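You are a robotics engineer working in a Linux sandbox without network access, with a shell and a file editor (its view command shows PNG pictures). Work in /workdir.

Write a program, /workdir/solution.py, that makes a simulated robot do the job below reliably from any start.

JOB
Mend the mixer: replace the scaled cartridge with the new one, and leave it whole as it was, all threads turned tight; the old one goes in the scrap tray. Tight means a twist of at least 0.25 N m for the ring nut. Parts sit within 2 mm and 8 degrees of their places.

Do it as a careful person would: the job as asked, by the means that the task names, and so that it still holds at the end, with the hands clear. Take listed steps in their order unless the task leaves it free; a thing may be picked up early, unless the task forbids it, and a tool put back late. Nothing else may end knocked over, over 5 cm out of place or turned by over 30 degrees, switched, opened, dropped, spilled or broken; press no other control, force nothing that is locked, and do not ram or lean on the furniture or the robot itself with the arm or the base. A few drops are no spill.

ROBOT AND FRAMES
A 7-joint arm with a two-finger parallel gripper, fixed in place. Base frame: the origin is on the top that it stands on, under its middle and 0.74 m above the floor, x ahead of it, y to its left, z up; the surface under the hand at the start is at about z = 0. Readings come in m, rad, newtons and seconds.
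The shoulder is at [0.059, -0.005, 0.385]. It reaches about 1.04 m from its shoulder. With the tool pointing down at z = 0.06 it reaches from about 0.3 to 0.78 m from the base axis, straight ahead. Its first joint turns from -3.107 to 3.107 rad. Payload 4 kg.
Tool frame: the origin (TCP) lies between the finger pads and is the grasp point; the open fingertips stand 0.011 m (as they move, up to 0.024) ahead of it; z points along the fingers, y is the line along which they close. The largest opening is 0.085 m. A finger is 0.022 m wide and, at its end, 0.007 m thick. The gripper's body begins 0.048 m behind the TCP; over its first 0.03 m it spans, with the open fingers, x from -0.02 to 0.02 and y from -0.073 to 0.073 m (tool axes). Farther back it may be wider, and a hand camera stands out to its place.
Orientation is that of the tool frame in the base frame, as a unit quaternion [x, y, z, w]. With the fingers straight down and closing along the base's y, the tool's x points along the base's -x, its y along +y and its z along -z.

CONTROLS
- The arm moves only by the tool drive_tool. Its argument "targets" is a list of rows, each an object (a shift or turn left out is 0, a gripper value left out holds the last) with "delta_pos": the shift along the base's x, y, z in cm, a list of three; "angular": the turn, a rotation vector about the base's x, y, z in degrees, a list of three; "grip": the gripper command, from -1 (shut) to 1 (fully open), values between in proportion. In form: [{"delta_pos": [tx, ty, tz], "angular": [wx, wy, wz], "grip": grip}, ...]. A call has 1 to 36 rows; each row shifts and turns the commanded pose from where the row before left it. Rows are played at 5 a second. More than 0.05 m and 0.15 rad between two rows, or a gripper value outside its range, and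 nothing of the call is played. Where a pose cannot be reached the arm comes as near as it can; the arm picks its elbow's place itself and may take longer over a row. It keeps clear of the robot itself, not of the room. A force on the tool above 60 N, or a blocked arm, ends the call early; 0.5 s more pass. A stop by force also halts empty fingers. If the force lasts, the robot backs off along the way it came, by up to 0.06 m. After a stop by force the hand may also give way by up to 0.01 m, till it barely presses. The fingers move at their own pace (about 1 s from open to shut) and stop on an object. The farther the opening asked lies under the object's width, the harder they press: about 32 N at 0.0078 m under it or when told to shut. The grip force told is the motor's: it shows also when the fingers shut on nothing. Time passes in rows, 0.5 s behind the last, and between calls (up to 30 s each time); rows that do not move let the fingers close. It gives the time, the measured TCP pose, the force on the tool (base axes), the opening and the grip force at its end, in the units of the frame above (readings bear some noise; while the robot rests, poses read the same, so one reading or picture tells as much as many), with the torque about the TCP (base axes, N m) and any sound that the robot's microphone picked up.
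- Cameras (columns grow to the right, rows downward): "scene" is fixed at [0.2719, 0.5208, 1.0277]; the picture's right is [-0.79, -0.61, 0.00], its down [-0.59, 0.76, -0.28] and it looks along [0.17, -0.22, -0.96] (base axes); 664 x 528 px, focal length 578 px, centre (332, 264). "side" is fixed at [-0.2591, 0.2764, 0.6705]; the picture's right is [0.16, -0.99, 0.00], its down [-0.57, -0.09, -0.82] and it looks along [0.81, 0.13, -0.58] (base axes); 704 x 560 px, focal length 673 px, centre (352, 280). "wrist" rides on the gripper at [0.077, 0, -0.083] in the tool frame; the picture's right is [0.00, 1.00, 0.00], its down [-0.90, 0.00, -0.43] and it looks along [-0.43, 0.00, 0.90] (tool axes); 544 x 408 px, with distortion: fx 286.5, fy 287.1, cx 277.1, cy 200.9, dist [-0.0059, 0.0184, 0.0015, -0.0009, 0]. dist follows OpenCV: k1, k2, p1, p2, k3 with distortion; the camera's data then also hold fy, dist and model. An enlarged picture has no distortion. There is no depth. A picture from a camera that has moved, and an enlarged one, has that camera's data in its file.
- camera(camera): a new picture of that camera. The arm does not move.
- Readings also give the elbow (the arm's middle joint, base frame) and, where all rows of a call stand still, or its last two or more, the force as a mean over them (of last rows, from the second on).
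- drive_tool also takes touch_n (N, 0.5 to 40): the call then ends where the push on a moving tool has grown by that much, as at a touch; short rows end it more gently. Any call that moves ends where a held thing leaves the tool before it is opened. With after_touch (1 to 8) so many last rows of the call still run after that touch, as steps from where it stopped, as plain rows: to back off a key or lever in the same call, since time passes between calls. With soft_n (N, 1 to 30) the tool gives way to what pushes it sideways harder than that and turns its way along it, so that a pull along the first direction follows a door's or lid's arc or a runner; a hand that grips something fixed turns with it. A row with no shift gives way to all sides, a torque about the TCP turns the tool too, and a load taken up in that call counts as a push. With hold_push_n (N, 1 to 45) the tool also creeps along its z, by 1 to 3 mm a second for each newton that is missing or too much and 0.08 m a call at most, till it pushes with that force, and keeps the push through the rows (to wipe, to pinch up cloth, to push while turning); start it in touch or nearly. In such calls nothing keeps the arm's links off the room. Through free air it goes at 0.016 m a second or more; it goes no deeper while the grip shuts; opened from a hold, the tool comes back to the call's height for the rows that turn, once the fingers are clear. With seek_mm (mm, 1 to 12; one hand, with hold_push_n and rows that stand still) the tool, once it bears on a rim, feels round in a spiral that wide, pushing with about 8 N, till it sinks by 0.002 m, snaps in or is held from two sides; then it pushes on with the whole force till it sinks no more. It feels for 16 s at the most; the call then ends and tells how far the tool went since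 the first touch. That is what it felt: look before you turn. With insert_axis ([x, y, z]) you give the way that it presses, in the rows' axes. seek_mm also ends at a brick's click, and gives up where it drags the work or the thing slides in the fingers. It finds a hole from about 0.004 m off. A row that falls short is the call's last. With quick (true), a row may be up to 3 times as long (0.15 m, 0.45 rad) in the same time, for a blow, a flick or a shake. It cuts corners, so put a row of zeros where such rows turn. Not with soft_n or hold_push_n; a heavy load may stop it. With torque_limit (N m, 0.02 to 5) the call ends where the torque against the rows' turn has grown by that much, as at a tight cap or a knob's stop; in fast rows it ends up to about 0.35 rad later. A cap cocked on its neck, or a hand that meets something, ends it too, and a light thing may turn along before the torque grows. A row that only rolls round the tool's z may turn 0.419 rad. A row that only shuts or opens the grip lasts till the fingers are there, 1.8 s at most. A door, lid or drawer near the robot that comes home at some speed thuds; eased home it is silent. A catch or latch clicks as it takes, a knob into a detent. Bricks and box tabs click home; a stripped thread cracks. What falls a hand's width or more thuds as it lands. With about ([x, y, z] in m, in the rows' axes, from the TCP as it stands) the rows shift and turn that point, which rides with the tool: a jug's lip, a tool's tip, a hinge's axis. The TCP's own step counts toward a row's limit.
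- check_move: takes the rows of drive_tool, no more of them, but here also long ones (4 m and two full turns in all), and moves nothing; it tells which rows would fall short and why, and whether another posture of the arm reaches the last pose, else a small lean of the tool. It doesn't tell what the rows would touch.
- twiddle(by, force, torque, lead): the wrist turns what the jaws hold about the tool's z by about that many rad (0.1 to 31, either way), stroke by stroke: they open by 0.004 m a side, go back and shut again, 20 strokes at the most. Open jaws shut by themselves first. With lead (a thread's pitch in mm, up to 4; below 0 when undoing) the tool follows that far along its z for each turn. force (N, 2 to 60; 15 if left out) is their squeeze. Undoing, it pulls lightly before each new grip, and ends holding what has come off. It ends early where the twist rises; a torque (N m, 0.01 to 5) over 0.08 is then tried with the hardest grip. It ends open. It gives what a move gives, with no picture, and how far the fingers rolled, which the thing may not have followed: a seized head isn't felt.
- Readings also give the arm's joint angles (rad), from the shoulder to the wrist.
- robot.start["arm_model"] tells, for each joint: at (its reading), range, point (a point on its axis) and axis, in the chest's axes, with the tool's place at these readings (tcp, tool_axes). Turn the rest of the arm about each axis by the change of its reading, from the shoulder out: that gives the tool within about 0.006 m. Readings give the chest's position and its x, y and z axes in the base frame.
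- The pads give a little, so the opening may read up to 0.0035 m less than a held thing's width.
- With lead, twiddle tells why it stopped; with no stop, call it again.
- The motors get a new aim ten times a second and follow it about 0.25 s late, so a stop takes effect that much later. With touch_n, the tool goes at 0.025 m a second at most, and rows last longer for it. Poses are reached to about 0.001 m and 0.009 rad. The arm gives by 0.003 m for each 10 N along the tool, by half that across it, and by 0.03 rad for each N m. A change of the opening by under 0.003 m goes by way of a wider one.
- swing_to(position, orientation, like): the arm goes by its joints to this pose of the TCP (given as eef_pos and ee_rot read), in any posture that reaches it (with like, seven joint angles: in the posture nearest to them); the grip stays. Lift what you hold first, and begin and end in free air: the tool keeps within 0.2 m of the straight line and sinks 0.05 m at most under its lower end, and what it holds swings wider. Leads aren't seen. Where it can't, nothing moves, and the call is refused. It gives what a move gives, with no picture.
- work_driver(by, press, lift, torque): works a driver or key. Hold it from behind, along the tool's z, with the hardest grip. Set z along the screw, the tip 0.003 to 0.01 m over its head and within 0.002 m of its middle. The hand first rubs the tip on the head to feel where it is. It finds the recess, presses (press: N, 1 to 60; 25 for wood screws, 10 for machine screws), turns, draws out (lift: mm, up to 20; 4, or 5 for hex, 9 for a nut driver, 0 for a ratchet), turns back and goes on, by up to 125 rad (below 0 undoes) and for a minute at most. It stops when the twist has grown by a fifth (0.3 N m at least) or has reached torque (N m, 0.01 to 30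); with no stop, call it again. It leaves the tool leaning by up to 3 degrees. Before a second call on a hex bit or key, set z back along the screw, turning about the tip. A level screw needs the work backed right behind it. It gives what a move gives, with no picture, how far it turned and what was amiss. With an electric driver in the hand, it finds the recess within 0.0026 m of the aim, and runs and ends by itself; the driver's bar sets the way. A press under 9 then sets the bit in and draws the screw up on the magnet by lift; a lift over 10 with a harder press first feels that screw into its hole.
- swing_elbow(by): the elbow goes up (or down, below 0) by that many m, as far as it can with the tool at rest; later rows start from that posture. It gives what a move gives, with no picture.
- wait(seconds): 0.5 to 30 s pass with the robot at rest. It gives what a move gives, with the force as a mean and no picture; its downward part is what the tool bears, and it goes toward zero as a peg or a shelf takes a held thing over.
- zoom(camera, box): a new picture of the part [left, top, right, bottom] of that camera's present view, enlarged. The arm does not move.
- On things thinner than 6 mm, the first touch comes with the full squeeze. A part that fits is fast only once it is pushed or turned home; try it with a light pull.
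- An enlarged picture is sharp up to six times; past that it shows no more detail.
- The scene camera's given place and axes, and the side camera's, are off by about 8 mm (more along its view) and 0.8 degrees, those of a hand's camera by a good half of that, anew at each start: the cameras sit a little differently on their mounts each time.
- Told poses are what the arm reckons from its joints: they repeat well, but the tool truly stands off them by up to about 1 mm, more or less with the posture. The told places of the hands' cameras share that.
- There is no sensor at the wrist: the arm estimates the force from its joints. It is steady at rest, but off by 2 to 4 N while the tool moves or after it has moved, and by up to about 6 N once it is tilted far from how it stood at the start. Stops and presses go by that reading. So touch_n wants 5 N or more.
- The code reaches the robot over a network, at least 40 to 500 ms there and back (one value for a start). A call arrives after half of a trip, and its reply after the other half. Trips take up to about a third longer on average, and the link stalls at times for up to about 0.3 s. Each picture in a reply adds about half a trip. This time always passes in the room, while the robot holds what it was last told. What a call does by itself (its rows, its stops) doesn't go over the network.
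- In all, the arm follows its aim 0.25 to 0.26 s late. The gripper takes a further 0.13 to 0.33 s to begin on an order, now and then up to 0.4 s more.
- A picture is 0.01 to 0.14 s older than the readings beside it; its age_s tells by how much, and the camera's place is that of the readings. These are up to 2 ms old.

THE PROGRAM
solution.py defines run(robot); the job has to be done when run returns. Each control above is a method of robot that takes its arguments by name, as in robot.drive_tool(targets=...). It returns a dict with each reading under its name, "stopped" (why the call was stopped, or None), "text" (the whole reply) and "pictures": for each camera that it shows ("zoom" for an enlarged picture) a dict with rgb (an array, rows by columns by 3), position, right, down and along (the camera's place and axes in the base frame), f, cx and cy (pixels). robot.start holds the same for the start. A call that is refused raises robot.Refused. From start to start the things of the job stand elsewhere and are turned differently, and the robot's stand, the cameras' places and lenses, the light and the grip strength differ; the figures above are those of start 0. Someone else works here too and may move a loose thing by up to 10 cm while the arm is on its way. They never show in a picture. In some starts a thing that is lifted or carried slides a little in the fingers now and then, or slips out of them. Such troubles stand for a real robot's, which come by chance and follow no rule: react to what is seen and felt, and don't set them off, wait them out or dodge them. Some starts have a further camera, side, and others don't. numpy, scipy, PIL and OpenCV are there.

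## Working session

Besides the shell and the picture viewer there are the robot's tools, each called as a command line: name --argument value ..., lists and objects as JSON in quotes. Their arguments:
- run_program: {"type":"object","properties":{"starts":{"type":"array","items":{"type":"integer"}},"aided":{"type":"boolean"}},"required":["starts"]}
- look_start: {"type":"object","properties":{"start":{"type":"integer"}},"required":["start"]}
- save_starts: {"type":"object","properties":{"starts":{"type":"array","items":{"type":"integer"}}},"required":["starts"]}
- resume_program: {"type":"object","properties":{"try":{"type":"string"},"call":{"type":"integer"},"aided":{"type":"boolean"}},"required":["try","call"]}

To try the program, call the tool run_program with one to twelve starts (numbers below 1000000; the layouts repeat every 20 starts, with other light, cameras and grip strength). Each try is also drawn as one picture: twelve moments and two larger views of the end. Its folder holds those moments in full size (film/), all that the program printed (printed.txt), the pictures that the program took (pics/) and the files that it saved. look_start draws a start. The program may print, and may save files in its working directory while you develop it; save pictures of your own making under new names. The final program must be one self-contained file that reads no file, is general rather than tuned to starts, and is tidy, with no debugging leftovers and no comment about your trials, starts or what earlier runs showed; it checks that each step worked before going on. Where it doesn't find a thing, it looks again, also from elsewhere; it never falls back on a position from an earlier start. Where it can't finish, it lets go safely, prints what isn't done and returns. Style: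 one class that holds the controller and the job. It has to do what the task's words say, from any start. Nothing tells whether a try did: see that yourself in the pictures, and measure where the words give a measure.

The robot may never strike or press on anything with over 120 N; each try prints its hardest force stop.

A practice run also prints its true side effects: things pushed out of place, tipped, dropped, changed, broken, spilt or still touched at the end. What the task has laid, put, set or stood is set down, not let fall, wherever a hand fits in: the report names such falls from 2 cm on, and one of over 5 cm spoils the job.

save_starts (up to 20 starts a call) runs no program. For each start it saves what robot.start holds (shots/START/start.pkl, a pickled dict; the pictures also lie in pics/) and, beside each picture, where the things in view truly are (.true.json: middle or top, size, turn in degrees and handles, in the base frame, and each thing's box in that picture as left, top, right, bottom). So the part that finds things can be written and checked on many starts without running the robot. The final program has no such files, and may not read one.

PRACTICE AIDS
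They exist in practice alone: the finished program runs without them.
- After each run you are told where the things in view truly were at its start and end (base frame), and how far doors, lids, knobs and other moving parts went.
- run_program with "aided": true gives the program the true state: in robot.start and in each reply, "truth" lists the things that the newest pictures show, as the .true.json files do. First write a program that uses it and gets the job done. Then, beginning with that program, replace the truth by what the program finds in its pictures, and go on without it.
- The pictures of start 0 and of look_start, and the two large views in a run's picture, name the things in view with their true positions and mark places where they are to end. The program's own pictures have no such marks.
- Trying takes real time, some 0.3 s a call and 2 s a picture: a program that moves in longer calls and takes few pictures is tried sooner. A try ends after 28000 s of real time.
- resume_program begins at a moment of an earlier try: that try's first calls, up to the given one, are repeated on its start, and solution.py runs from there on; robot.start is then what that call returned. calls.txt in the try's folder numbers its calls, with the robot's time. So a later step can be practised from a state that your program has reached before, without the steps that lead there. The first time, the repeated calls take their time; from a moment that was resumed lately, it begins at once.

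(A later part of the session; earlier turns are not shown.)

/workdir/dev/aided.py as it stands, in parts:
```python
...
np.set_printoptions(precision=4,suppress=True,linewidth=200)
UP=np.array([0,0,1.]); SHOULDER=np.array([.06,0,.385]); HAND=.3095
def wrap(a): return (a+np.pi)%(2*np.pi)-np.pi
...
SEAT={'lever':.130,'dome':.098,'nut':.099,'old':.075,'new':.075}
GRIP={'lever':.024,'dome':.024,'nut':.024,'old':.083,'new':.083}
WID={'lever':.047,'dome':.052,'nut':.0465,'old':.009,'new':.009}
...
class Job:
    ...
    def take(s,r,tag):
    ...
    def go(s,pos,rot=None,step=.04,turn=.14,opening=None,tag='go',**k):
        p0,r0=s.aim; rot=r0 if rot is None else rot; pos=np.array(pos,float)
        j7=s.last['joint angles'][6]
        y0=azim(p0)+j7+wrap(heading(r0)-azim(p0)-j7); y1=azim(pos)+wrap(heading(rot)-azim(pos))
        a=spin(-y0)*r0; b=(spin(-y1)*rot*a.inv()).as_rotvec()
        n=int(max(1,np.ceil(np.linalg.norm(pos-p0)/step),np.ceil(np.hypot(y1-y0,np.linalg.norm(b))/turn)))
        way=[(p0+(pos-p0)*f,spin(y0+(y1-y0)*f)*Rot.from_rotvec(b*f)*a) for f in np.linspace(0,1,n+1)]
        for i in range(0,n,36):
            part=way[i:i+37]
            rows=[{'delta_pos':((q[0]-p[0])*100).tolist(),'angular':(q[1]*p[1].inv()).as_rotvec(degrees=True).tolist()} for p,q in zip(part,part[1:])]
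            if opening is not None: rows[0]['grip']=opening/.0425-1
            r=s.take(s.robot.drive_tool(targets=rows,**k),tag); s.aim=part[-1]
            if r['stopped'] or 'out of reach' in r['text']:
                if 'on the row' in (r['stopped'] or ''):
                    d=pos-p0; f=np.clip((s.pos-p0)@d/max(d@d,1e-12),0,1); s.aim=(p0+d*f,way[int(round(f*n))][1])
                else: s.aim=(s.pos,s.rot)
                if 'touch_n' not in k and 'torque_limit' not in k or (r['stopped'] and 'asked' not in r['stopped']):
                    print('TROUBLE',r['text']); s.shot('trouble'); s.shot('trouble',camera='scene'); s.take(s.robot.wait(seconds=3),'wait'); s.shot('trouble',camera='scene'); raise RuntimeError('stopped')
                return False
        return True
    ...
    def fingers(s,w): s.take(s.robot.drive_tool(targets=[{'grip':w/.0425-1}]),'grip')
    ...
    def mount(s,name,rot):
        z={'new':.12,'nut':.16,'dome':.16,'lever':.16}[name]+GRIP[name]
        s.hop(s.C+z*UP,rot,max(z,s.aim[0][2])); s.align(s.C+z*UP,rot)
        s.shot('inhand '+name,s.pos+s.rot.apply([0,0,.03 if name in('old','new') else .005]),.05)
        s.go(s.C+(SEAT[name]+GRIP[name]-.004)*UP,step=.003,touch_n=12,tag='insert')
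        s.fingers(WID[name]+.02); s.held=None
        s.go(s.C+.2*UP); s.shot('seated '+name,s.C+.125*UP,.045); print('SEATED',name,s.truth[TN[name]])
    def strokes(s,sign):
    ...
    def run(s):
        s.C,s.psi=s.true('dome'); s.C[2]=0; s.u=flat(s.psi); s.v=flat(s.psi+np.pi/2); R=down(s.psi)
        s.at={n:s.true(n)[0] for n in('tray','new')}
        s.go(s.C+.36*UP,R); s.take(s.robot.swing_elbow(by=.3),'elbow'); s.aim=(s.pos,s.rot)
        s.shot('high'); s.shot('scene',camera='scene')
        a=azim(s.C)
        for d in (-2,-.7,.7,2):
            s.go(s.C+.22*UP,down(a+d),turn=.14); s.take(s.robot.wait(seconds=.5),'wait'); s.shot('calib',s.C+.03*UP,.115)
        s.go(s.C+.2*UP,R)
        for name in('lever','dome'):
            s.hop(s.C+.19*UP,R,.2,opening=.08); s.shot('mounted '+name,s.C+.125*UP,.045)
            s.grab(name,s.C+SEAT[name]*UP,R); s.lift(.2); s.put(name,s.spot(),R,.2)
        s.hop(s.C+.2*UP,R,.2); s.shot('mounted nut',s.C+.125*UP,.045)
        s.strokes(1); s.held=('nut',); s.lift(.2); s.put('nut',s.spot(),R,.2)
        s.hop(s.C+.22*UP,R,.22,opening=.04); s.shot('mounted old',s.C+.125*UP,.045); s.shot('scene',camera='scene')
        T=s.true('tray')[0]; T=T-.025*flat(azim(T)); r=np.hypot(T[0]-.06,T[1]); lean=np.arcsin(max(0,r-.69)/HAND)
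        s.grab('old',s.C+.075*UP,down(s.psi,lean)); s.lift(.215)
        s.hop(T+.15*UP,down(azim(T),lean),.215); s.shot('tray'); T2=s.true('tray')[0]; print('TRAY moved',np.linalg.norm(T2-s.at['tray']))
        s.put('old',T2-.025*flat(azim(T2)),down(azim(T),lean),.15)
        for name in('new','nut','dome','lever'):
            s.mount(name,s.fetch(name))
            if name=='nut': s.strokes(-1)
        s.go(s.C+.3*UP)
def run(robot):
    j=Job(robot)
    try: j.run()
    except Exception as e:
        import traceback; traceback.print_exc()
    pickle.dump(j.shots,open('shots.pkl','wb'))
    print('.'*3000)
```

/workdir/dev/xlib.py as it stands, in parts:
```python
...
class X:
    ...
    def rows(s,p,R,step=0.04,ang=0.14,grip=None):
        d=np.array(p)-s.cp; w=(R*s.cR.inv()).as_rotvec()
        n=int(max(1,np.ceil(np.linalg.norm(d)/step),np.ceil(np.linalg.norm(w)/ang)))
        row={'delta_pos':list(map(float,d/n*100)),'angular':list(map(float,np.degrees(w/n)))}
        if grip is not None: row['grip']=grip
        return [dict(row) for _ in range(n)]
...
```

View /workdir/pics/m.png

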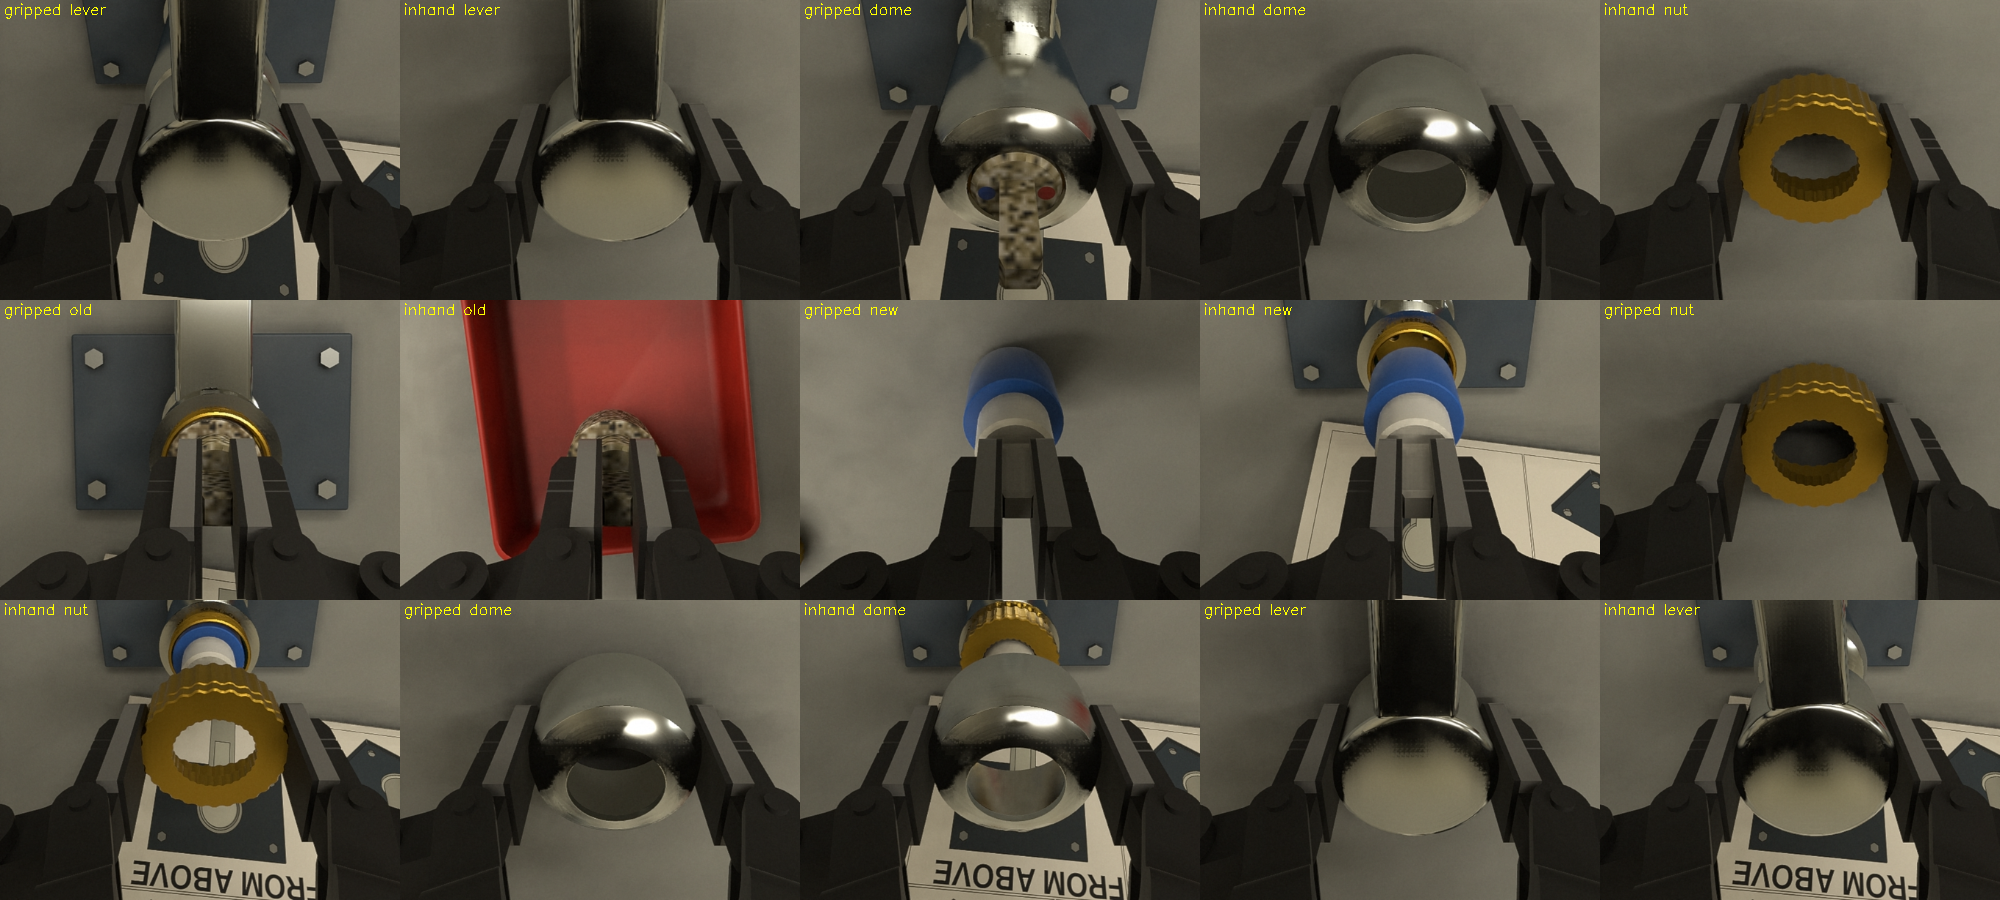

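```bash
cd /workdir
python3 - <<'EOF'
s=open('dev/aided.py').read()
s=s.replace("UP=np.array","LOG=open('log.txt','w')\nsay=print\ndef print(*a): say(*a,file=LOG,flush=True)\nUP=np.array",1)
s=s.replace("""            rows=[{'delta_pos':((q[0]-p[0])*100).tolist(),'angular':(q[1]*p[1].inv()).as_rotvec(degrees=True).tolist()} for p,q in zip(part,part[1:])]
""","""            rows=[]; cp,cr=part[0]
            for q in part[1:]:
                d=np.round((q[0]-cp)*100,2); w=np.round((q[1]*cr.inv()).as_rotvec(degrees=True),1); cp=cp+d/100; cr=Rot.from_rotvec(w,degrees=True)*cr
                rows.append({'delta_pos':d.tolist(),'angular':w.tolist()})
""")
s=s.replace("""        s.fingers(WID[name]+.02); s.held=None
""","""        if s.pos[2]>SEAT[name]+GRIP[name]+(.007 if name=='nut' else .002):
            s.take(s.robot.drive_tool(targets=[{'delta_pos':[0,0,0]}]*3,hold_push_n=12,seek_mm=3,insert_axis=[0,0,-1]),'seek'); s.aim=(s.pos,s.aim[1])
            print('SEEK',name,s.last['text'].split('\\n')[-1])
            if s.pos[2]>SEAT[name]+GRIP[name]+.012: raise RuntimeError('not in')
        s.fingers(WID[name]+.02); s.held=None
""")
s=s.replace("import traceback; traceback.print_exc()","import traceback; traceback.print_exc(file=LOG); say('FAILED',repr(e))")
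s=s.replace("    print('.'*3000)\n","")
s=s.replace("s.go(s.C+.2*UP,R)\n","s.go(s.C+.2*UP,R); s.take(s.robot.swing_elbow(by=.3),'elbow'); s.aim=(s.pos,s.rot)\n")
open('dev/aided.py','w').write(s)
EOF
cp dev/aided.py solution.py
```

```text
(no output)
```

run_program --starts '[3,4,5,6,7,9,10,11,12,13,14,18]' --aided true

```text
start 3: the program ran to its end; ended at 226 s after 140 calls; force stops 0; side effects: mixer cartridge is still touched; picture: runs/013_start3/film.png
truly, at the start (base frame, m): new cartridge middle [0.289, -0.067, 0.04], turned 90.0 degrees; tap lever middle [0.5, -0.007, 0.146], turned 180.0 degrees; dome cover middle [0.5, -0.04, 0.114], turned 180.0 degrees; mixer scrap top [0.77, 0.0, 0.004], turned 180.0 degrees; leaflet middle [0.563, -0.287, 0.133], turned 162.0 degrees
truly, at the end (base frame, m): new cartridge middle [0.5, -0.039, 0.115], turned -178.0 degrees; tap lever middle [0.51, 0.243, 0.016], turned -180.0 degrees; ring nut middle [0.38, 0.251, 0.009], turned 10.0 degrees; dome cover middle [0.63, 0.13, 0.016], turned 180.0 degrees; scaled cartridge middle [0.746, -0.001, 0.044], turned 90.0 degrees; mixer scrap top [0.77, 0.0, 0.004], turned 180.0 degrees; leaflet middle [0.563, -0.287, 0.133], turned 162.0 degrees; scrap tray middle [0.77, 0.0, 0.018], turned 180.0 degrees
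FAILED RuntimeError('not in')

start 4: the program ran to its end; ended at 375 s after 234 calls; force stops 0; side effects: none; picture: runs/013_start4/film.png
truly, at the start (base frame, m): new cartridge middle [0.36, 0.09, 0.04], turned -50.0 degrees; tap lever middle [0.5, 0.043, 0.146], turned 180.0 degrees; dome cover middle [0.5, 0.01, 0.114], turned 180.0 degrees; mixer scrap top [0.77, 0.05, 0.004], turned 180.0 degrees
truly, at the end (base frame, m): new cartridge middle [0.5, 0.01, 0.114], turned -180.0 degrees; tap lever middle [0.5, 0.043, 0.146], turned -179.0 degrees; dome cover middle [0.5, 0.01, 0.114], turned 180.0 degrees; scaled cartridge middle [0.745, 0.049, 0.044], turned 94.0 degrees; mixer scrap top [0.77, 0.05, 0.004], turned 180.0 degrees; leaflet middle [0.407, -0.273, 0.133], turned -168.0 degrees; scrap tray middle [0.77, 0.05, 0.018], turned 180.0 degrees

start 5: the program ran to its end; ended at 204 s after 90 calls; force stops 0; side effects: mixer nut is still touched; picture: runs/013_start5/film.png
truly, at the start (base frame, m): new cartridge middle [0.187, -0.21, 0.04], turned 148.0 degrees; tap lever middle [0.349, -0.429, 0.146], turned 135.0 degrees; dome cover middle [0.325, -0.452, 0.114], turned 135.0 degrees; mixer scrap top [0.545, -0.615, 0.004], turned 135.0 degrees; leaflet middle [0.127, -0.597, 0.133], turned 142.0 degrees
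truly, at the end (base frame, m): new cartridge middle [0.187, -0.21, 0.04], turned 148.0 degrees; tap lever middle [0.511, -0.238, 0.016], turned 135.0 degrees; ring nut middle [0.325, -0.452, 0.184], turned -47.0 degrees; dome cover middle [0.545, -0.388, 0.016], turned 135.0 degrees; scaled cartridge middle [0.325, -0.452, 0.115], turned 135.0 degrees; mixer scrap top [0.545, -0.615, 0.004], turned 135.0 degrees; leaflet middle [0.127, -0.597, 0.133], turned 142.0 degrees; scrap tray middle [0.545, -0.615, 0.018], turned 135.0 degrees
FAILED TypeError("'NoneType' object is not subscriptable")

start 6: the program ran to its end; ended at 154 s after 92 calls; force stops 0; side effects: mixer nut is still touched; picture: runs/013_start6/film.png
truly, at the start (base frame, m): new cartridge middle [0.359, -0.004, 0.04], turned -134.0 degrees; tap lever middle [0.55, -0.107, 0.146], turned 180.0 degrees; dome cover middle [0.55, -0.14, 0.114], turned 180.0 degrees; mixer scrap top [0.82, -0.1, 0.004], turned 180.0 degrees
truly, at the end (base frame, m): new cartridge middle [0.359, -0.004, 0.04], turned -134.0 degrees; tap lever middle [0.55, 0.143, 0.016], turned 180.0 degrees; ring nut middle [0.55, -0.139, 0.185], turned -2.0 degrees; dome cover middle [0.669, 0.049, 0.016], turned -180.0 degrees; scaled cartridge middle [0.55, -0.139, 0.115], turned 180.0 degrees; mixer scrap top [0.82, -0.1, 0.004], turned 180.0 degrees; leaflet middle [0.635, -0.361, 0.133], turned 179.0 degrees; scrap tray middle [0.82, -0.1, 0.018], turned 180.0 degrees
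FAILED TypeError("'NoneType' object is not subscriptable")

start 7: the program ran to its end; ended at 257 s after 135 calls; force stops 0; side effects: none; picture: runs/013_start7/film.png
truly, at the start (base frame, m): new cartridge middle [0.349, 0.145, 0.04], turned -157.0 degrees; tap lever middle [0.49, -0.146, 0.146], turned 135.0 degrees; dome cover middle [0.467, -0.17, 0.114], turned 135.0 degrees; mixer scrap top [0.686, -0.332, 0.004], turned 135.0 degrees; leaflet middle [0.32, -0.301, 0.133], turned 136.0 degrees
truly, at the end (base frame, m): new cartridge middle [0.348, 0.146, 0.04], turned -157.0 degrees; tap lever middle [0.583, 0.073, 0.016], turned 135.0 degrees; ring nut middle [0.701, -0.149, 0.009], turned -61.0 degrees; dome cover middle [0.672, -0.021, 0.016], turned 135.0 degrees; scaled cartridge middle [0.664, -0.32, 0.044], turned 62.0 degrees; mixer scrap top [0.686, -0.332, 0.004], turned 135.0 degrees; leaflet middle [0.32, -0.301, 0.133], turned 136.0 degrees
FAILED RuntimeError('stopped')

start 9: the program ran to its end; ended at 399 s after 241 calls; force stops 0; side effects: none; picture: runs/013_start9/film.png
truly, at the start (base frame, m): new cartridge middle [0.377, 0.124, 0.04], turned -89.0 degrees; tap lever middle [0.55, 0.093, 0.146], turned 180.0 degrees; dome cover middle [0.55, 0.06, 0.114], turned 180.0 degrees; mixer scrap top [0.82, 0.1, 0.004], turned 180.0 degrees
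truly, at the end (base frame, m): new cartridge middle [0.55, 0.06, 0.114], turned 180.0 degrees; tap lever middle [0.55, 0.094, 0.146], turned -180.0 degrees; dome cover middle [0.55, 0.06, 0.114], turned 180.0 degrees; scaled cartridge middle [0.795, 0.097, 0.044], turned 97.0 degrees; mixer scrap top [0.82, 0.1, 0.004], turned 180.0 degrees; leaflet middle [0.508, -0.147, 0.133], turned 177.0 degrees; scrap tray middle [0.82, 0.1, 0.018], turned 180.0 degrees

start 10: the program ran to its end; ended at 151 s after 95 calls; force stops 0; side effects: mixer nut is still touched; picture: runs/013_start10/film.png
truly, at the start (base frame, m): new cartridge middle [0.334, 0.049, 0.04], turned -20.0 degrees; tap lever middle [0.5, -0.057, 0.146], turned 180.0 degrees; dome cover middle [0.5, -0.09, 0.114], turned 180.0 degrees; mixer scrap top [0.77, -0.05, 0.004], turned 180.0 degrees
truly, at the end (base frame, m): new cartridge middle [0.334, 0.049, 0.04], turned -20.0 degrees; tap lever middle [0.532, 0.192, 0.016], turned 177.0 degrees; ring nut middle [0.5, -0.09, 0.185], turned 1.0 degrees; dome cover middle [0.64, 0.081, 0.016], turned -180.0 degrees; scaled cartridge middle [0.5, -0.09, 0.115], turned -180.0 degrees; mixer scrap top [0.77, -0.05, 0.004], turned 180.0 degrees; leaflet middle [0.421, -0.284, 0.133], turned -177.0 degrees; scrap tray middle [0.77, -0.05, 0.018], turned 180.0 degrees
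FAILED TypeError("'NoneType' object is not subscriptable")

start 11: the program ran to its end; ended at 45 s after 30 calls; force stops 0; side effects: none; picture: runs/013_start11/film.png
truly, at the start (base frame, m): new cartridge middle [0.311, -0.028, 0.04], turned -10.0 degrees; tap lever middle [0.45, -0.057, 0.146], turned 180.0 degrees; dome cover middle [0.45, -0.09, 0.114], turned 180.0 degrees; mixer scrap top [0.72, -0.05, 0.004], turned 180.0 degrees; leaflet middle [0.448, -0.385, 0.133], turned 176.0 degrees
truly, at the end (base frame, m): new cartridge middle [0.087, -0.162, 0.017], turned 180.0 degrees; tap lever middle [0.381, 0.036, 0.016], turned -140.0 degrees; ring nut middle [0.45, -0.09, 0.108], turned -180.0 degrees; dome cover middle [0.45, -0.09, 0.114], turned 180.0 degrees; scaled cartridge middle [0.45, -0.09, 0.115], turned -180.0 degrees; mixer scrap top [0.72, -0.05, 0.004], turned 180.0 degrees; leaflet middle [0.448, -0.385, 0.133], turned 176.0 degrees; scrap tray middle [0.72, -0.05, 0.018], turned 180.0 degrees
FAILED RuntimeError('stopped')

start 12: the program ran to its end; ended at 187 s after 93 calls; force stops 0; side effects: mixer nut is still touched; picture: runs/013_start12/film.png
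truly, at the start (base frame, m): new cartridge middle [0.509, 0.176, 0.04], turned 54.0 degrees; tap lever middle [0.55, -0.007, 0.146], turned 180.0 degrees; dome cover middle [0.55, -0.04, 0.114], turned 180.0 degrees; mixer scrap top [0.82, 0.0, 0.004], turned 180.0 degrees
truly, at the end (base frame, m): new cartridge middle [0.509, 0.176, 0.04], turned 54.0 degrees; tap lever middle [0.64, 0.213, 0.016], turned -180.0 degrees; ring nut middle [0.55, -0.04, 0.185], turned 3.0 degrees; dome cover middle [0.401, 0.25, 0.016], turned -180.0 degrees; scaled cartridge middle [0.55, -0.04, 0.115], turned 180.0 degrees; mixer scrap top [0.82, 0.0, 0.004], turned 180.0 degrees; leaflet middle [0.43, -0.225, 0.133], turned 177.0 degrees; scrap tray middle [0.82, 0.0, 0.018], turned 180.0 degrees
FAILED TypeError("'NoneType' object is not subscriptable")

start 13: the program ran to its end; ended at 151 s after 94 calls; force stops 0; side effects: mixer old cartridge is still touched; picture: runs/013_start13/film.png
truly, at the start (base frame, m): new cartridge middle [0.409, 0.101, 0.04], turned 77.0 degrees; tap lever middle [0.55, 0.043, 0.146], turned 180.0 degrees; dome cover middle [0.55, 0.01, 0.114], turned 180.0 degrees; mixer scrap top [0.82, 0.05, 0.004], turned 180.0 degrees; leaflet middle [0.571, -0.193, 0.133], turned -166.0 degrees
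truly, at the end (base frame, m): new cartridge middle [0.409, 0.101, 0.04], turned 77.0 degrees; tap lever middle [0.49, 0.282, 0.016], turned 180.0 degrees; ring nut middle [0.55, 0.01, 0.112], turned 1.0 degrees; dome cover middle [0.619, 0.25, 0.016], turned 180.0 degrees; scaled cartridge middle [0.55, 0.01, 0.115], turned -180.0 degrees; mixer scrap top [0.82, 0.05, 0.004], turned 180.0 degrees; leaflet middle [0.571, -0.193, 0.133], turned -166.0 degrees; scrap tray middle [0.82, 0.05, 0.018], turned 180.0 degrees
FAILED RuntimeError('stopped')

start 14: the program ran to its end; ended at 257 s after 165 calls; force stops 0; side effects: mixer cartridge is still touched; picture: runs/013_start14/film.png
truly, at the start (base frame, m): new cartridge middle [0.222, 0.178, 0.04], turned -50.0 degrees; tap lever middle [0.358, 0.349, 0.146], turned -135.0 degrees; dome cover middle [0.382, 0.325, 0.114], turned -135.0 degrees; mixer scrap top [0.545, 0.544, 0.004], turned -135.0 degrees
truly, at the end (base frame, m): new cartridge middle [0.383, 0.326, 0.115], turned -135.0 degrees; tap lever middle [0.167, 0.511, 0.016], turned -135.0 degrees; dome cover middle [0.318, 0.544, 0.016], turned -135.0 degrees; scaled cartridge middle [0.528, 0.526, 0.044], turned 138.0 degrees; mixer scrap top [0.545, 0.544, 0.004], turned -135.0 degrees; leaflet middle [0.496, 0.146, 0.133], turned -128.0 degrees; scrap tray middle [0.545, 0.544, 0.018], turned -135.0 degrees
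FAILED RuntimeError('not in')

start 18: the program ran to its end; ended at 320 s after 218 calls; force stops 0; side effects: none; picture: runs/013_start18/film.png
truly, at the start (base frame, m): new cartridge middle [0.423, -0.13, 0.04], turned 17.0 degrees; tap lever middle [0.55, -0.057, 0.146], turned 180.0 degrees; dome cover middle [0.55, -0.09, 0.114], turned 180.0 degrees; mixer scrap top [0.82, -0.05, 0.004], turned 180.0 degrees; leaflet middle [0.424, -0.342, 0.133], turned -163.0 degrees
truly, at the end (base frame, m): new cartridge middle [0.55, -0.089, 0.115], turned 180.0 degrees; tap lever middle [0.549, -0.056, 0.147], turned 180.0 degrees; dome cover middle [0.55, -0.09, 0.115], turned 180.0 degrees; scaled cartridge middle [0.795, -0.048, 0.044], turned 87.0 degrees; mixer scrap top [0.82, -0.05, 0.004], turned -180.0 degrees; leaflet middle [0.424, -0.342, 0.133], turned -163.0 degrees; scrap tray middle [0.82, -0.05, 0.018], turned -180.0 degrees
```

```bash
cd /workdir; f(){ sed 's/q=\[[^]]*\]//' | cut -c1-${1:-230}; }; for s in 7 11 13; do echo == $s; grep -B4 '^TROUBLE' runs/013_start$s/log.txt | grep -v TROUBLE | f 330; done; for s in 3 14; do echo == $s; grep -v '^ \|^Trace\|^Runt' runs/013_start$s/log.txt | tail -5 | f 400; done; echo; grep -H 'moved' runs/013*/log.txt | grep -v 'moved 0.0$\|moved 0.00\|e-' ; grep -H '^seek' runs/013*/log.txt | f 420
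```

```text
== 7
fix t=246.0 p=[0.3482 0.1454 0.0823] psi=22.8 F=[1.8, -1.3, 0.1] Tz=0.04 w=0.0393   
grip t=247.8 p=[0.3483 0.1455 0.0823] psi=22.8 F=[2.1, -1.6, 0.2] Tz=0.06 w=0.0088   
SHOT gripped new [('new cartridge', [0.349, 0.145, 0.04], -157.0, 0)]
go t=251.0 p=[0.3481 0.1455 0.1126] psi=22.8 F=[1.1, -0.7, -0.1] Tz=-0.07 w=0.0  stopped in row 6: the held thing left the tool; the commanded pose is now the measured one 
== 11
grip t=37.0 p=[ 0.4499 -0.0902  0.1547] psi=90.3 F=[0.2, 1.4, 0.6] Tz=0.04 w=0.0467   
SHOT gripped lever [('tap lever', [0.45, -0.057, 0.146], -180.0, 1)]
go t=39.3 p=[ 0.4506 -0.0902  0.184 ] psi=90.3 F=[0.7, 0.8, -0.1] Tz=0.02 w=0.0395   
go t=40.3 p=[ 0.4513 -0.0902  0.1946] psi=90.3 F=[0.0, 0.7, 0.6] Tz=0.07 w=0.0  stopped in row 1: the held thing left the tool; the commanded pose is now the measured one 
== 13
grip t=139.5 p=[0.5503 0.0099 0.1277] psi=-89.0 F=[0.4, -0.2, 0.1] Tz=-0.09 w=0.0467   
turn t=143.3 p=[0.5498 0.0096 0.1284] psi=91.1 F=[-0.4, -0.2, 0.4] Tz=-0.05 w=0.0467   
pull t=144.4 p=[0.5496 0.0097 0.1324] psi=91.0 F=[-0.2, 0.1, -0.9] Tz=-0.16 w=0.0467   
go t=146.9 p=[0.55   0.0097 0.1625] psi=91.1 F=[-0.8, -0.8, 1.0] Tz=-0.15 w=0.0093  stopped in row 6: the held thing left the tool; the commanded pose is now the measured one 
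== 3
fix t=204.8 p=[ 0.4999 -0.0398  0.203 ] psi=90.0 F=[2.6, 1.2, 0.7] Tz=-0.08 w=0.0088   
SHOT inhand new [('new cartridge', [0.499, -0.038, 0.146], -180.0, 1)]
insert t=208.3 p=[ 0.4999 -0.0406  0.1713] psi=90.0 F=[2.0, -0.2, -0.2] Tz=-0.07 w=0.0088  touch 
seek t=225.5 p=[ 0.501  -0.0395  0.1705] psi=91.6 F=[-0.3, -3.0, 8.2] Tz=0.0 w=0.0088   ['the tool went since the first touch: [0.001, 0.001, -0.0006]']
SEEK new chest axes: [[1.0, 0.0, 0.0001], [0.0, 1.0, 0.0], [-0.0001, 0.0, 1.0]]
== 14
fix t=237.6 p=[0.3817 0.3247 0.1842] psi=135.0 F=[-0.9, 0.1, 0.5] Tz=0.11 w=0.0   
SHOT inhand nut [('ring nut', [0.158, 0.392, 0.009], 38.0, 0)]
insert t=239.5 p=[0.3814 0.3254 0.1781] psi=134.8 F=[0.7, 0.0, 1.6] Tz=-0.09 w=0.0  touch 
seek t=256.7 p=[0.3843 0.3263 0.1783] psi=134.8 F=[-3.2, 0.7, 8.5] Tz=-0.18 w=0.0   ['the tool went since the first touch: [0.0019, 0.001, 0.0005]']
SEEK nut chest axes: [[1.0, 0.0, 0.0001], [0.0, 1.0, 0.0001], [-0.0001, -0.0001, 1.0]]

runs/013_start14/log.txt:seek t=256.7 p=[0.3843 0.3263 0.1783] psi=134.8 F=[-3.2, 0.7, 8.5] Tz=-0.18 w=0.0   ['the tool went since the first touch: [0.0019, 0.001, 0.0005]']
runs/013_start3/log.txt:seek t=225.5 p=[ 0.501  -0.0395  0.1705] psi=91.6 F=[-0.3, -3.0, 8.2] Tz=0.0 w=0.0088   ['the tool went since the first touch: [0.001, 0.001, -0.0006]']
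runs/013_start9/log.txt:seek t=266.6 p=[0.5495 0.0583 0.1277] psi=90.2 F=[-0.8, -0.2, 1.6] Tz=0.04 w=0.0459  stopped in row 3: it sank and bears again, or is held from two sides; the commanded pose is now the measured one ['the tool went since the first touch: [-0.0007, -0.0011, 0.0]']
```

View /workdir/runs/013_start11/film.png

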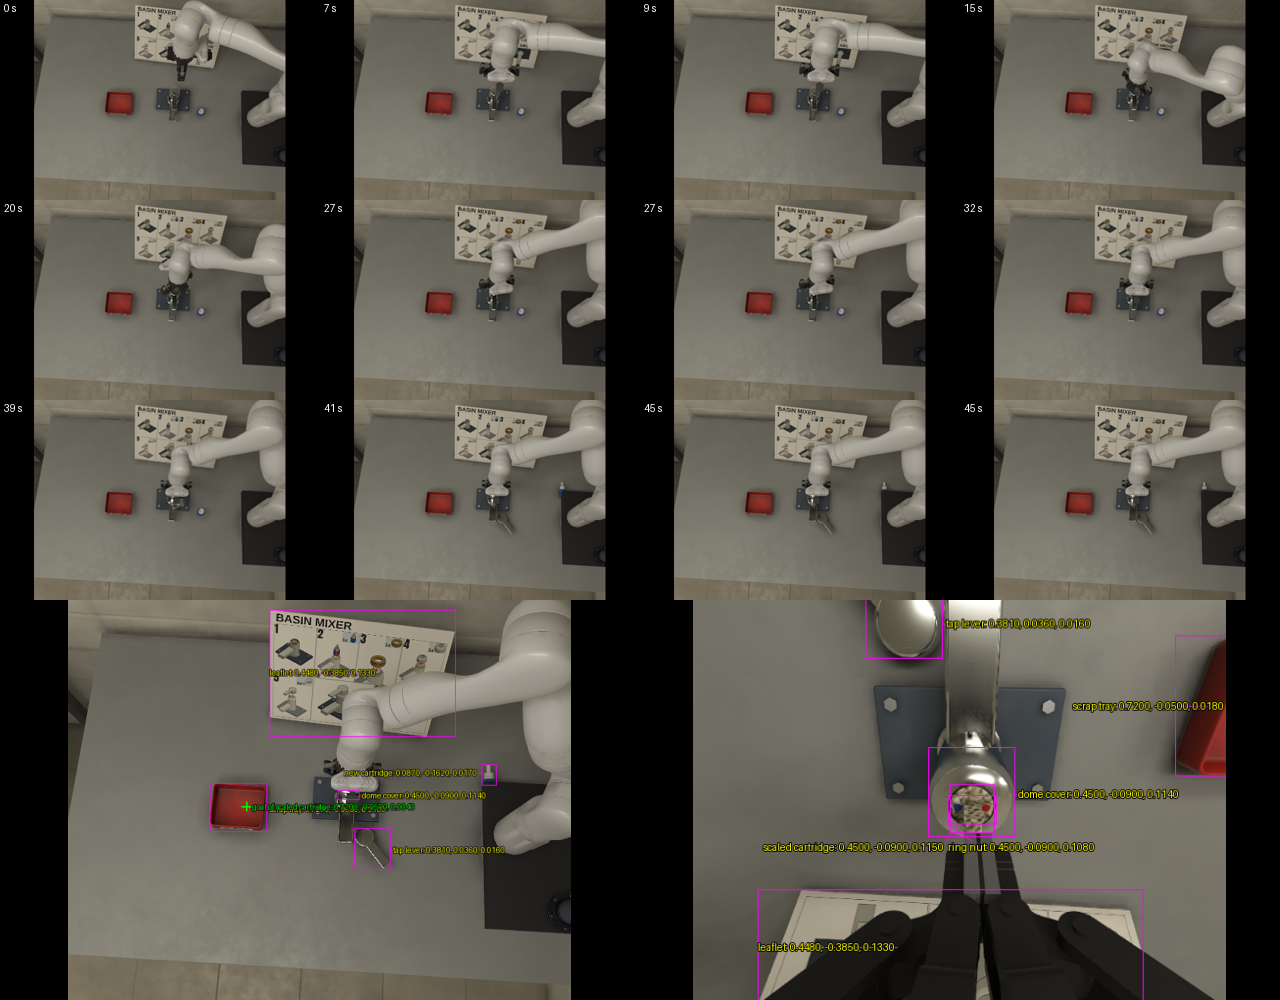

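```bash
cd /workdir; f(){ sed 's/q=\[[^]]*\]//' | cut -c1-${1:-230}; }; grep -v '^ \|^Trace\|^Runt' runs/013_start14/log.txt | tail -24 | head -19 | f 150; echo; for s in 3 4 5 6 9 10 12 14 18; do echo $s; grep 'inhand' runs/013_start$s/log.txt | sed 's/SHOT inhand//; s/(.[a-z ]*., //' | tr '\n' ' '; echo; done;  grep -h -A3 '^insert' runs/013_start{4,9,18}/log.txt | grep '^insert\|SEATED' | f 150
```

```text
SEATED new {'name': 'new cartridge', 'centre': [0.381, 0.325, 0.115], 'size': [0.035, 0.035, 0.079], 'yaw': -135.0, 'tilt': 0, 'foot_top_z': [0.075, 0
go t=215.0 p=[0.382  0.3253 0.2208] psi=-45.1 F=[-1.2, 0.2, 0.0] Tz=-0.06 w=0.0287   
go t=220.2 p=[0.0919 0.4031 0.2201] psi=135.0 F=[-0.8, 0.9, 0.7] Tz=0.04 w=0.0852   
go t=221.0 p=[0.0916 0.4024 0.2001] psi=134.8 F=[-0.5, 0.7, -0.6] Tz=0.06 w=0.0852   
SHOT search nut []
FOUND nut [0.092 0.403 0.   ] -51.0 moved 0.00023466716396474427
go t=222.5 p=[0.0923 0.4029 0.0841] psi=134.8 F=[-0.8, 0.1, 1.5] Tz=0.06 w=0.0763   
SHOT near nut []
NEAR moved 0.0
go t=223.8 p=[0.0917 0.4032 0.0241] psi=134.8 F=[-0.6, 0.8, 0.2] Tz=0.29 w=0.0763   
grip t=225.8 p=[0.0917 0.4032 0.0242] psi=134.8 F=[-0.9, 0.2, 0.4] Tz=0.07 w=0.0   
SHOT gripped nut [('ring nut', [0.158, 0.392, 0.009], 38.0, 0)]
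go t=227.8 p=[0.0913 0.4035 0.0546] psi=134.8 F=[-0.6, 0.7, 0.4] Tz=-0.09 w=0.0   
go t=229.2 p=[0.0915 0.4024 0.2003] psi=134.8 F=[-0.5, 0.4, 0.2] Tz=-0.08 w=0.0   
go t=232.1 p=[0.381  0.3258 0.2002] psi=134.8 F=[-0.7, -0.4, 0.3] Tz=0.04 w=0.0   
go t=232.9 p=[0.3812 0.3252 0.1845] psi=134.8 F=[-2.0, 0.7, -0.2] Tz=0.08 w=0.0   
fix t=233.9 p=[0.3817 0.3256 0.1838] psi=134.8 F=[-0.2, 1.8, 0.4] Tz=0.04 w=0.0   
fix t=235.7 p=[0.3825 0.3249 0.1849] psi=135.4 F=[-0.2, 0.7, -0.6] Tz=-0.02 w=0.0   
fix t=236.7 p=[0.3824 0.3247 0.1835] psi=135.0 F=[-0.6, 1.2, 0.5] Tz=0.11 w=0.0   

3
 lever [[0.51, 0.244, 0.028], 180.0, 1)]  dome [[0.63, 0.13, 0.028], -180.0, 0)]  nut [[0.38, 0.251, 0.02], 10.0, 0)]  old [[0.746, 0.0, 0.055], 90.0, 0)]  new [[0.499, -0.038, 0.146], -180.0, 1)] 
4
 lever [[0.491, 0.294, 0.028], 180.0, 1)]  dome [[0.61, 0.21, 0.028], -180.0, 0)]  nut [[0.359, 0.271, 0.02], -1.0, 0)]  old [[0.745, 0.049, 0.056], 94.0, 0)]  new [[0.5, 0.01, 0.159], -180.0, 0)]  nut [[0.5, 0.01, 0.169], -1.0, 0)]  dome [[0.5, 0.01, 0.176], 180.0, 0)]  lever [[0.5, 0.042, 0.176], -179.0, 0)] 
5
 lever [[0.512, -0.237, 0.028], 135.0, 1)]  dome [[0.545, -0.388, 0.028], 135.0, 0)] 
6
 lever [[0.55, 0.143, 0.029], 180.0, 1)]  dome [[0.669, 0.05, 0.027], -180.0, 0)] 
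9
 lever [[0.47, 0.323, 0.029], 180.0, 1)]  dome [[0.609, 0.3, 0.028], 180.0, 0)]  nut [[0.349, 0.34, 0.021], -9.0, 0)]  old [[0.794, 0.097, 0.055], 97.0, 0)]  new [[0.55, 0.06, 0.16], 179.0, 0)]  nut [[0.55, 0.061, 0.168], -9.0, 1)]  dome [[0.55, 0.06, 0.175], 180.0, 1)]  lever [[0.55, 0.094, 0.176], -180.0, 0)] 
10
 lever [[0.532, 0.194, 0.025], 177.0, 4)]  dome [[0.64, 0.081, 0.028], -180.0, 0)] 
12
 lever [[0.64, 0.213, 0.028], -180.0, 1)]  dome [[0.4, 0.25, 0.027], 180.0, 0)] 
14
 lever [[0.167, 0.511, 0.028], -135.0, 1)]  dome [[0.318, 0.544, 0.028], -135.0, 0)]  nut [[0.092, 0.402, 0.02], 39.0, 0)]  old [[0.528, 0.525, 0.054], 138.0, 0)]  new [[0.382, 0.326, 0.159], -135.0, 0)]  nut [[0.158, 0.392, 0.009], 38.0, 0)] 
18
 lever [[0.54, 0.193, 0.028], 180.0, 1)]  dome [[0.659, 0.109, 0.027], -180.0, 0)]  nut [[0.409, 0.2, 0.021], 11.0, 0)]  old [[0.794, -0.047, 0.056], 87.0, 0)]  new [[0.55, -0.09, 0.159], -180.0, 0)]  nut [[0.55, -0.09, 0.169], 11.0, 0)]  dome [[0.55, -0.091, 0.176], -180.0, 0)]  lever [[0.55, -0.056, 0.175], 180.0, 0)] 
insert t=208.6 p=[0.5001 0.0106 0.158 ] psi=-89.8 F=[-0.2, -0.2, 2.1] Tz=0.16 w=0.0088  touch 
insert t=240.6 p=[0.4999 0.0102 0.1272] psi=90.0 F=[1.0, 0.8, 1.8] Tz=0.13 w=0.0468  touch 
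insert t=347.8 p=[0.4997 0.0103 0.1217] psi=90.0 F=[1.0, 0.2, 2.1] Tz=0.1 w=0.0524  touch ['heard: snap']
insert t=370.8 p=[0.4999 0.0102 0.1552] psi=90.0 F=[0.9, -0.7, 4.0] Tz=0.08 w=0.0468  touch 
insert t=216.6 p=[0.5501 0.0594 0.1575] psi=-90.3 F=[0.3, 0.9, 6.6] Tz=0.12 w=0.0089   
insert t=249.7 p=[0.55   0.0595 0.1308] psi=90.0 F=[0.6, -2.5, -0.1] Tz=0.01 w=0.0459  touch 
insert t=369.4 p=[0.5499 0.0603 0.1223] psi=90.2 F=[-0.3, 1.2, 2.6] Tz=-0.04 w=0.0525  touch ['heard: snap']
insert t=394.1 p=[0.5506 0.0602 0.1548] psi=90.2 F=[-1.9, -1.2, 9.5] Tz=-0.06 w=0.0469   
insert t=219.6 p=[ 0.55  -0.09   0.158] psi=90.0 F=[-3.5, -1.1, 6.1] Tz=0.09 w=0.0089   
insert t=247.1 p=[ 0.5504 -0.09    0.1274] psi=90.0 F=[-1.0, -1.6, 1.4] Tz=0.08 w=0.0459  touch 
insert t=290.1 p=[ 0.5502 -0.0899  0.1236] psi=90.2 F=[-1.8, -0.7, -0.3] Tz=0.03 w=0.0524  touch 
insert t=315.7 p=[ 0.5499 -0.0899  0.1553] psi=89.8 F=[-1.3, -1.2, 0.5] Tz=0.04 w=0.0467  touch 
```

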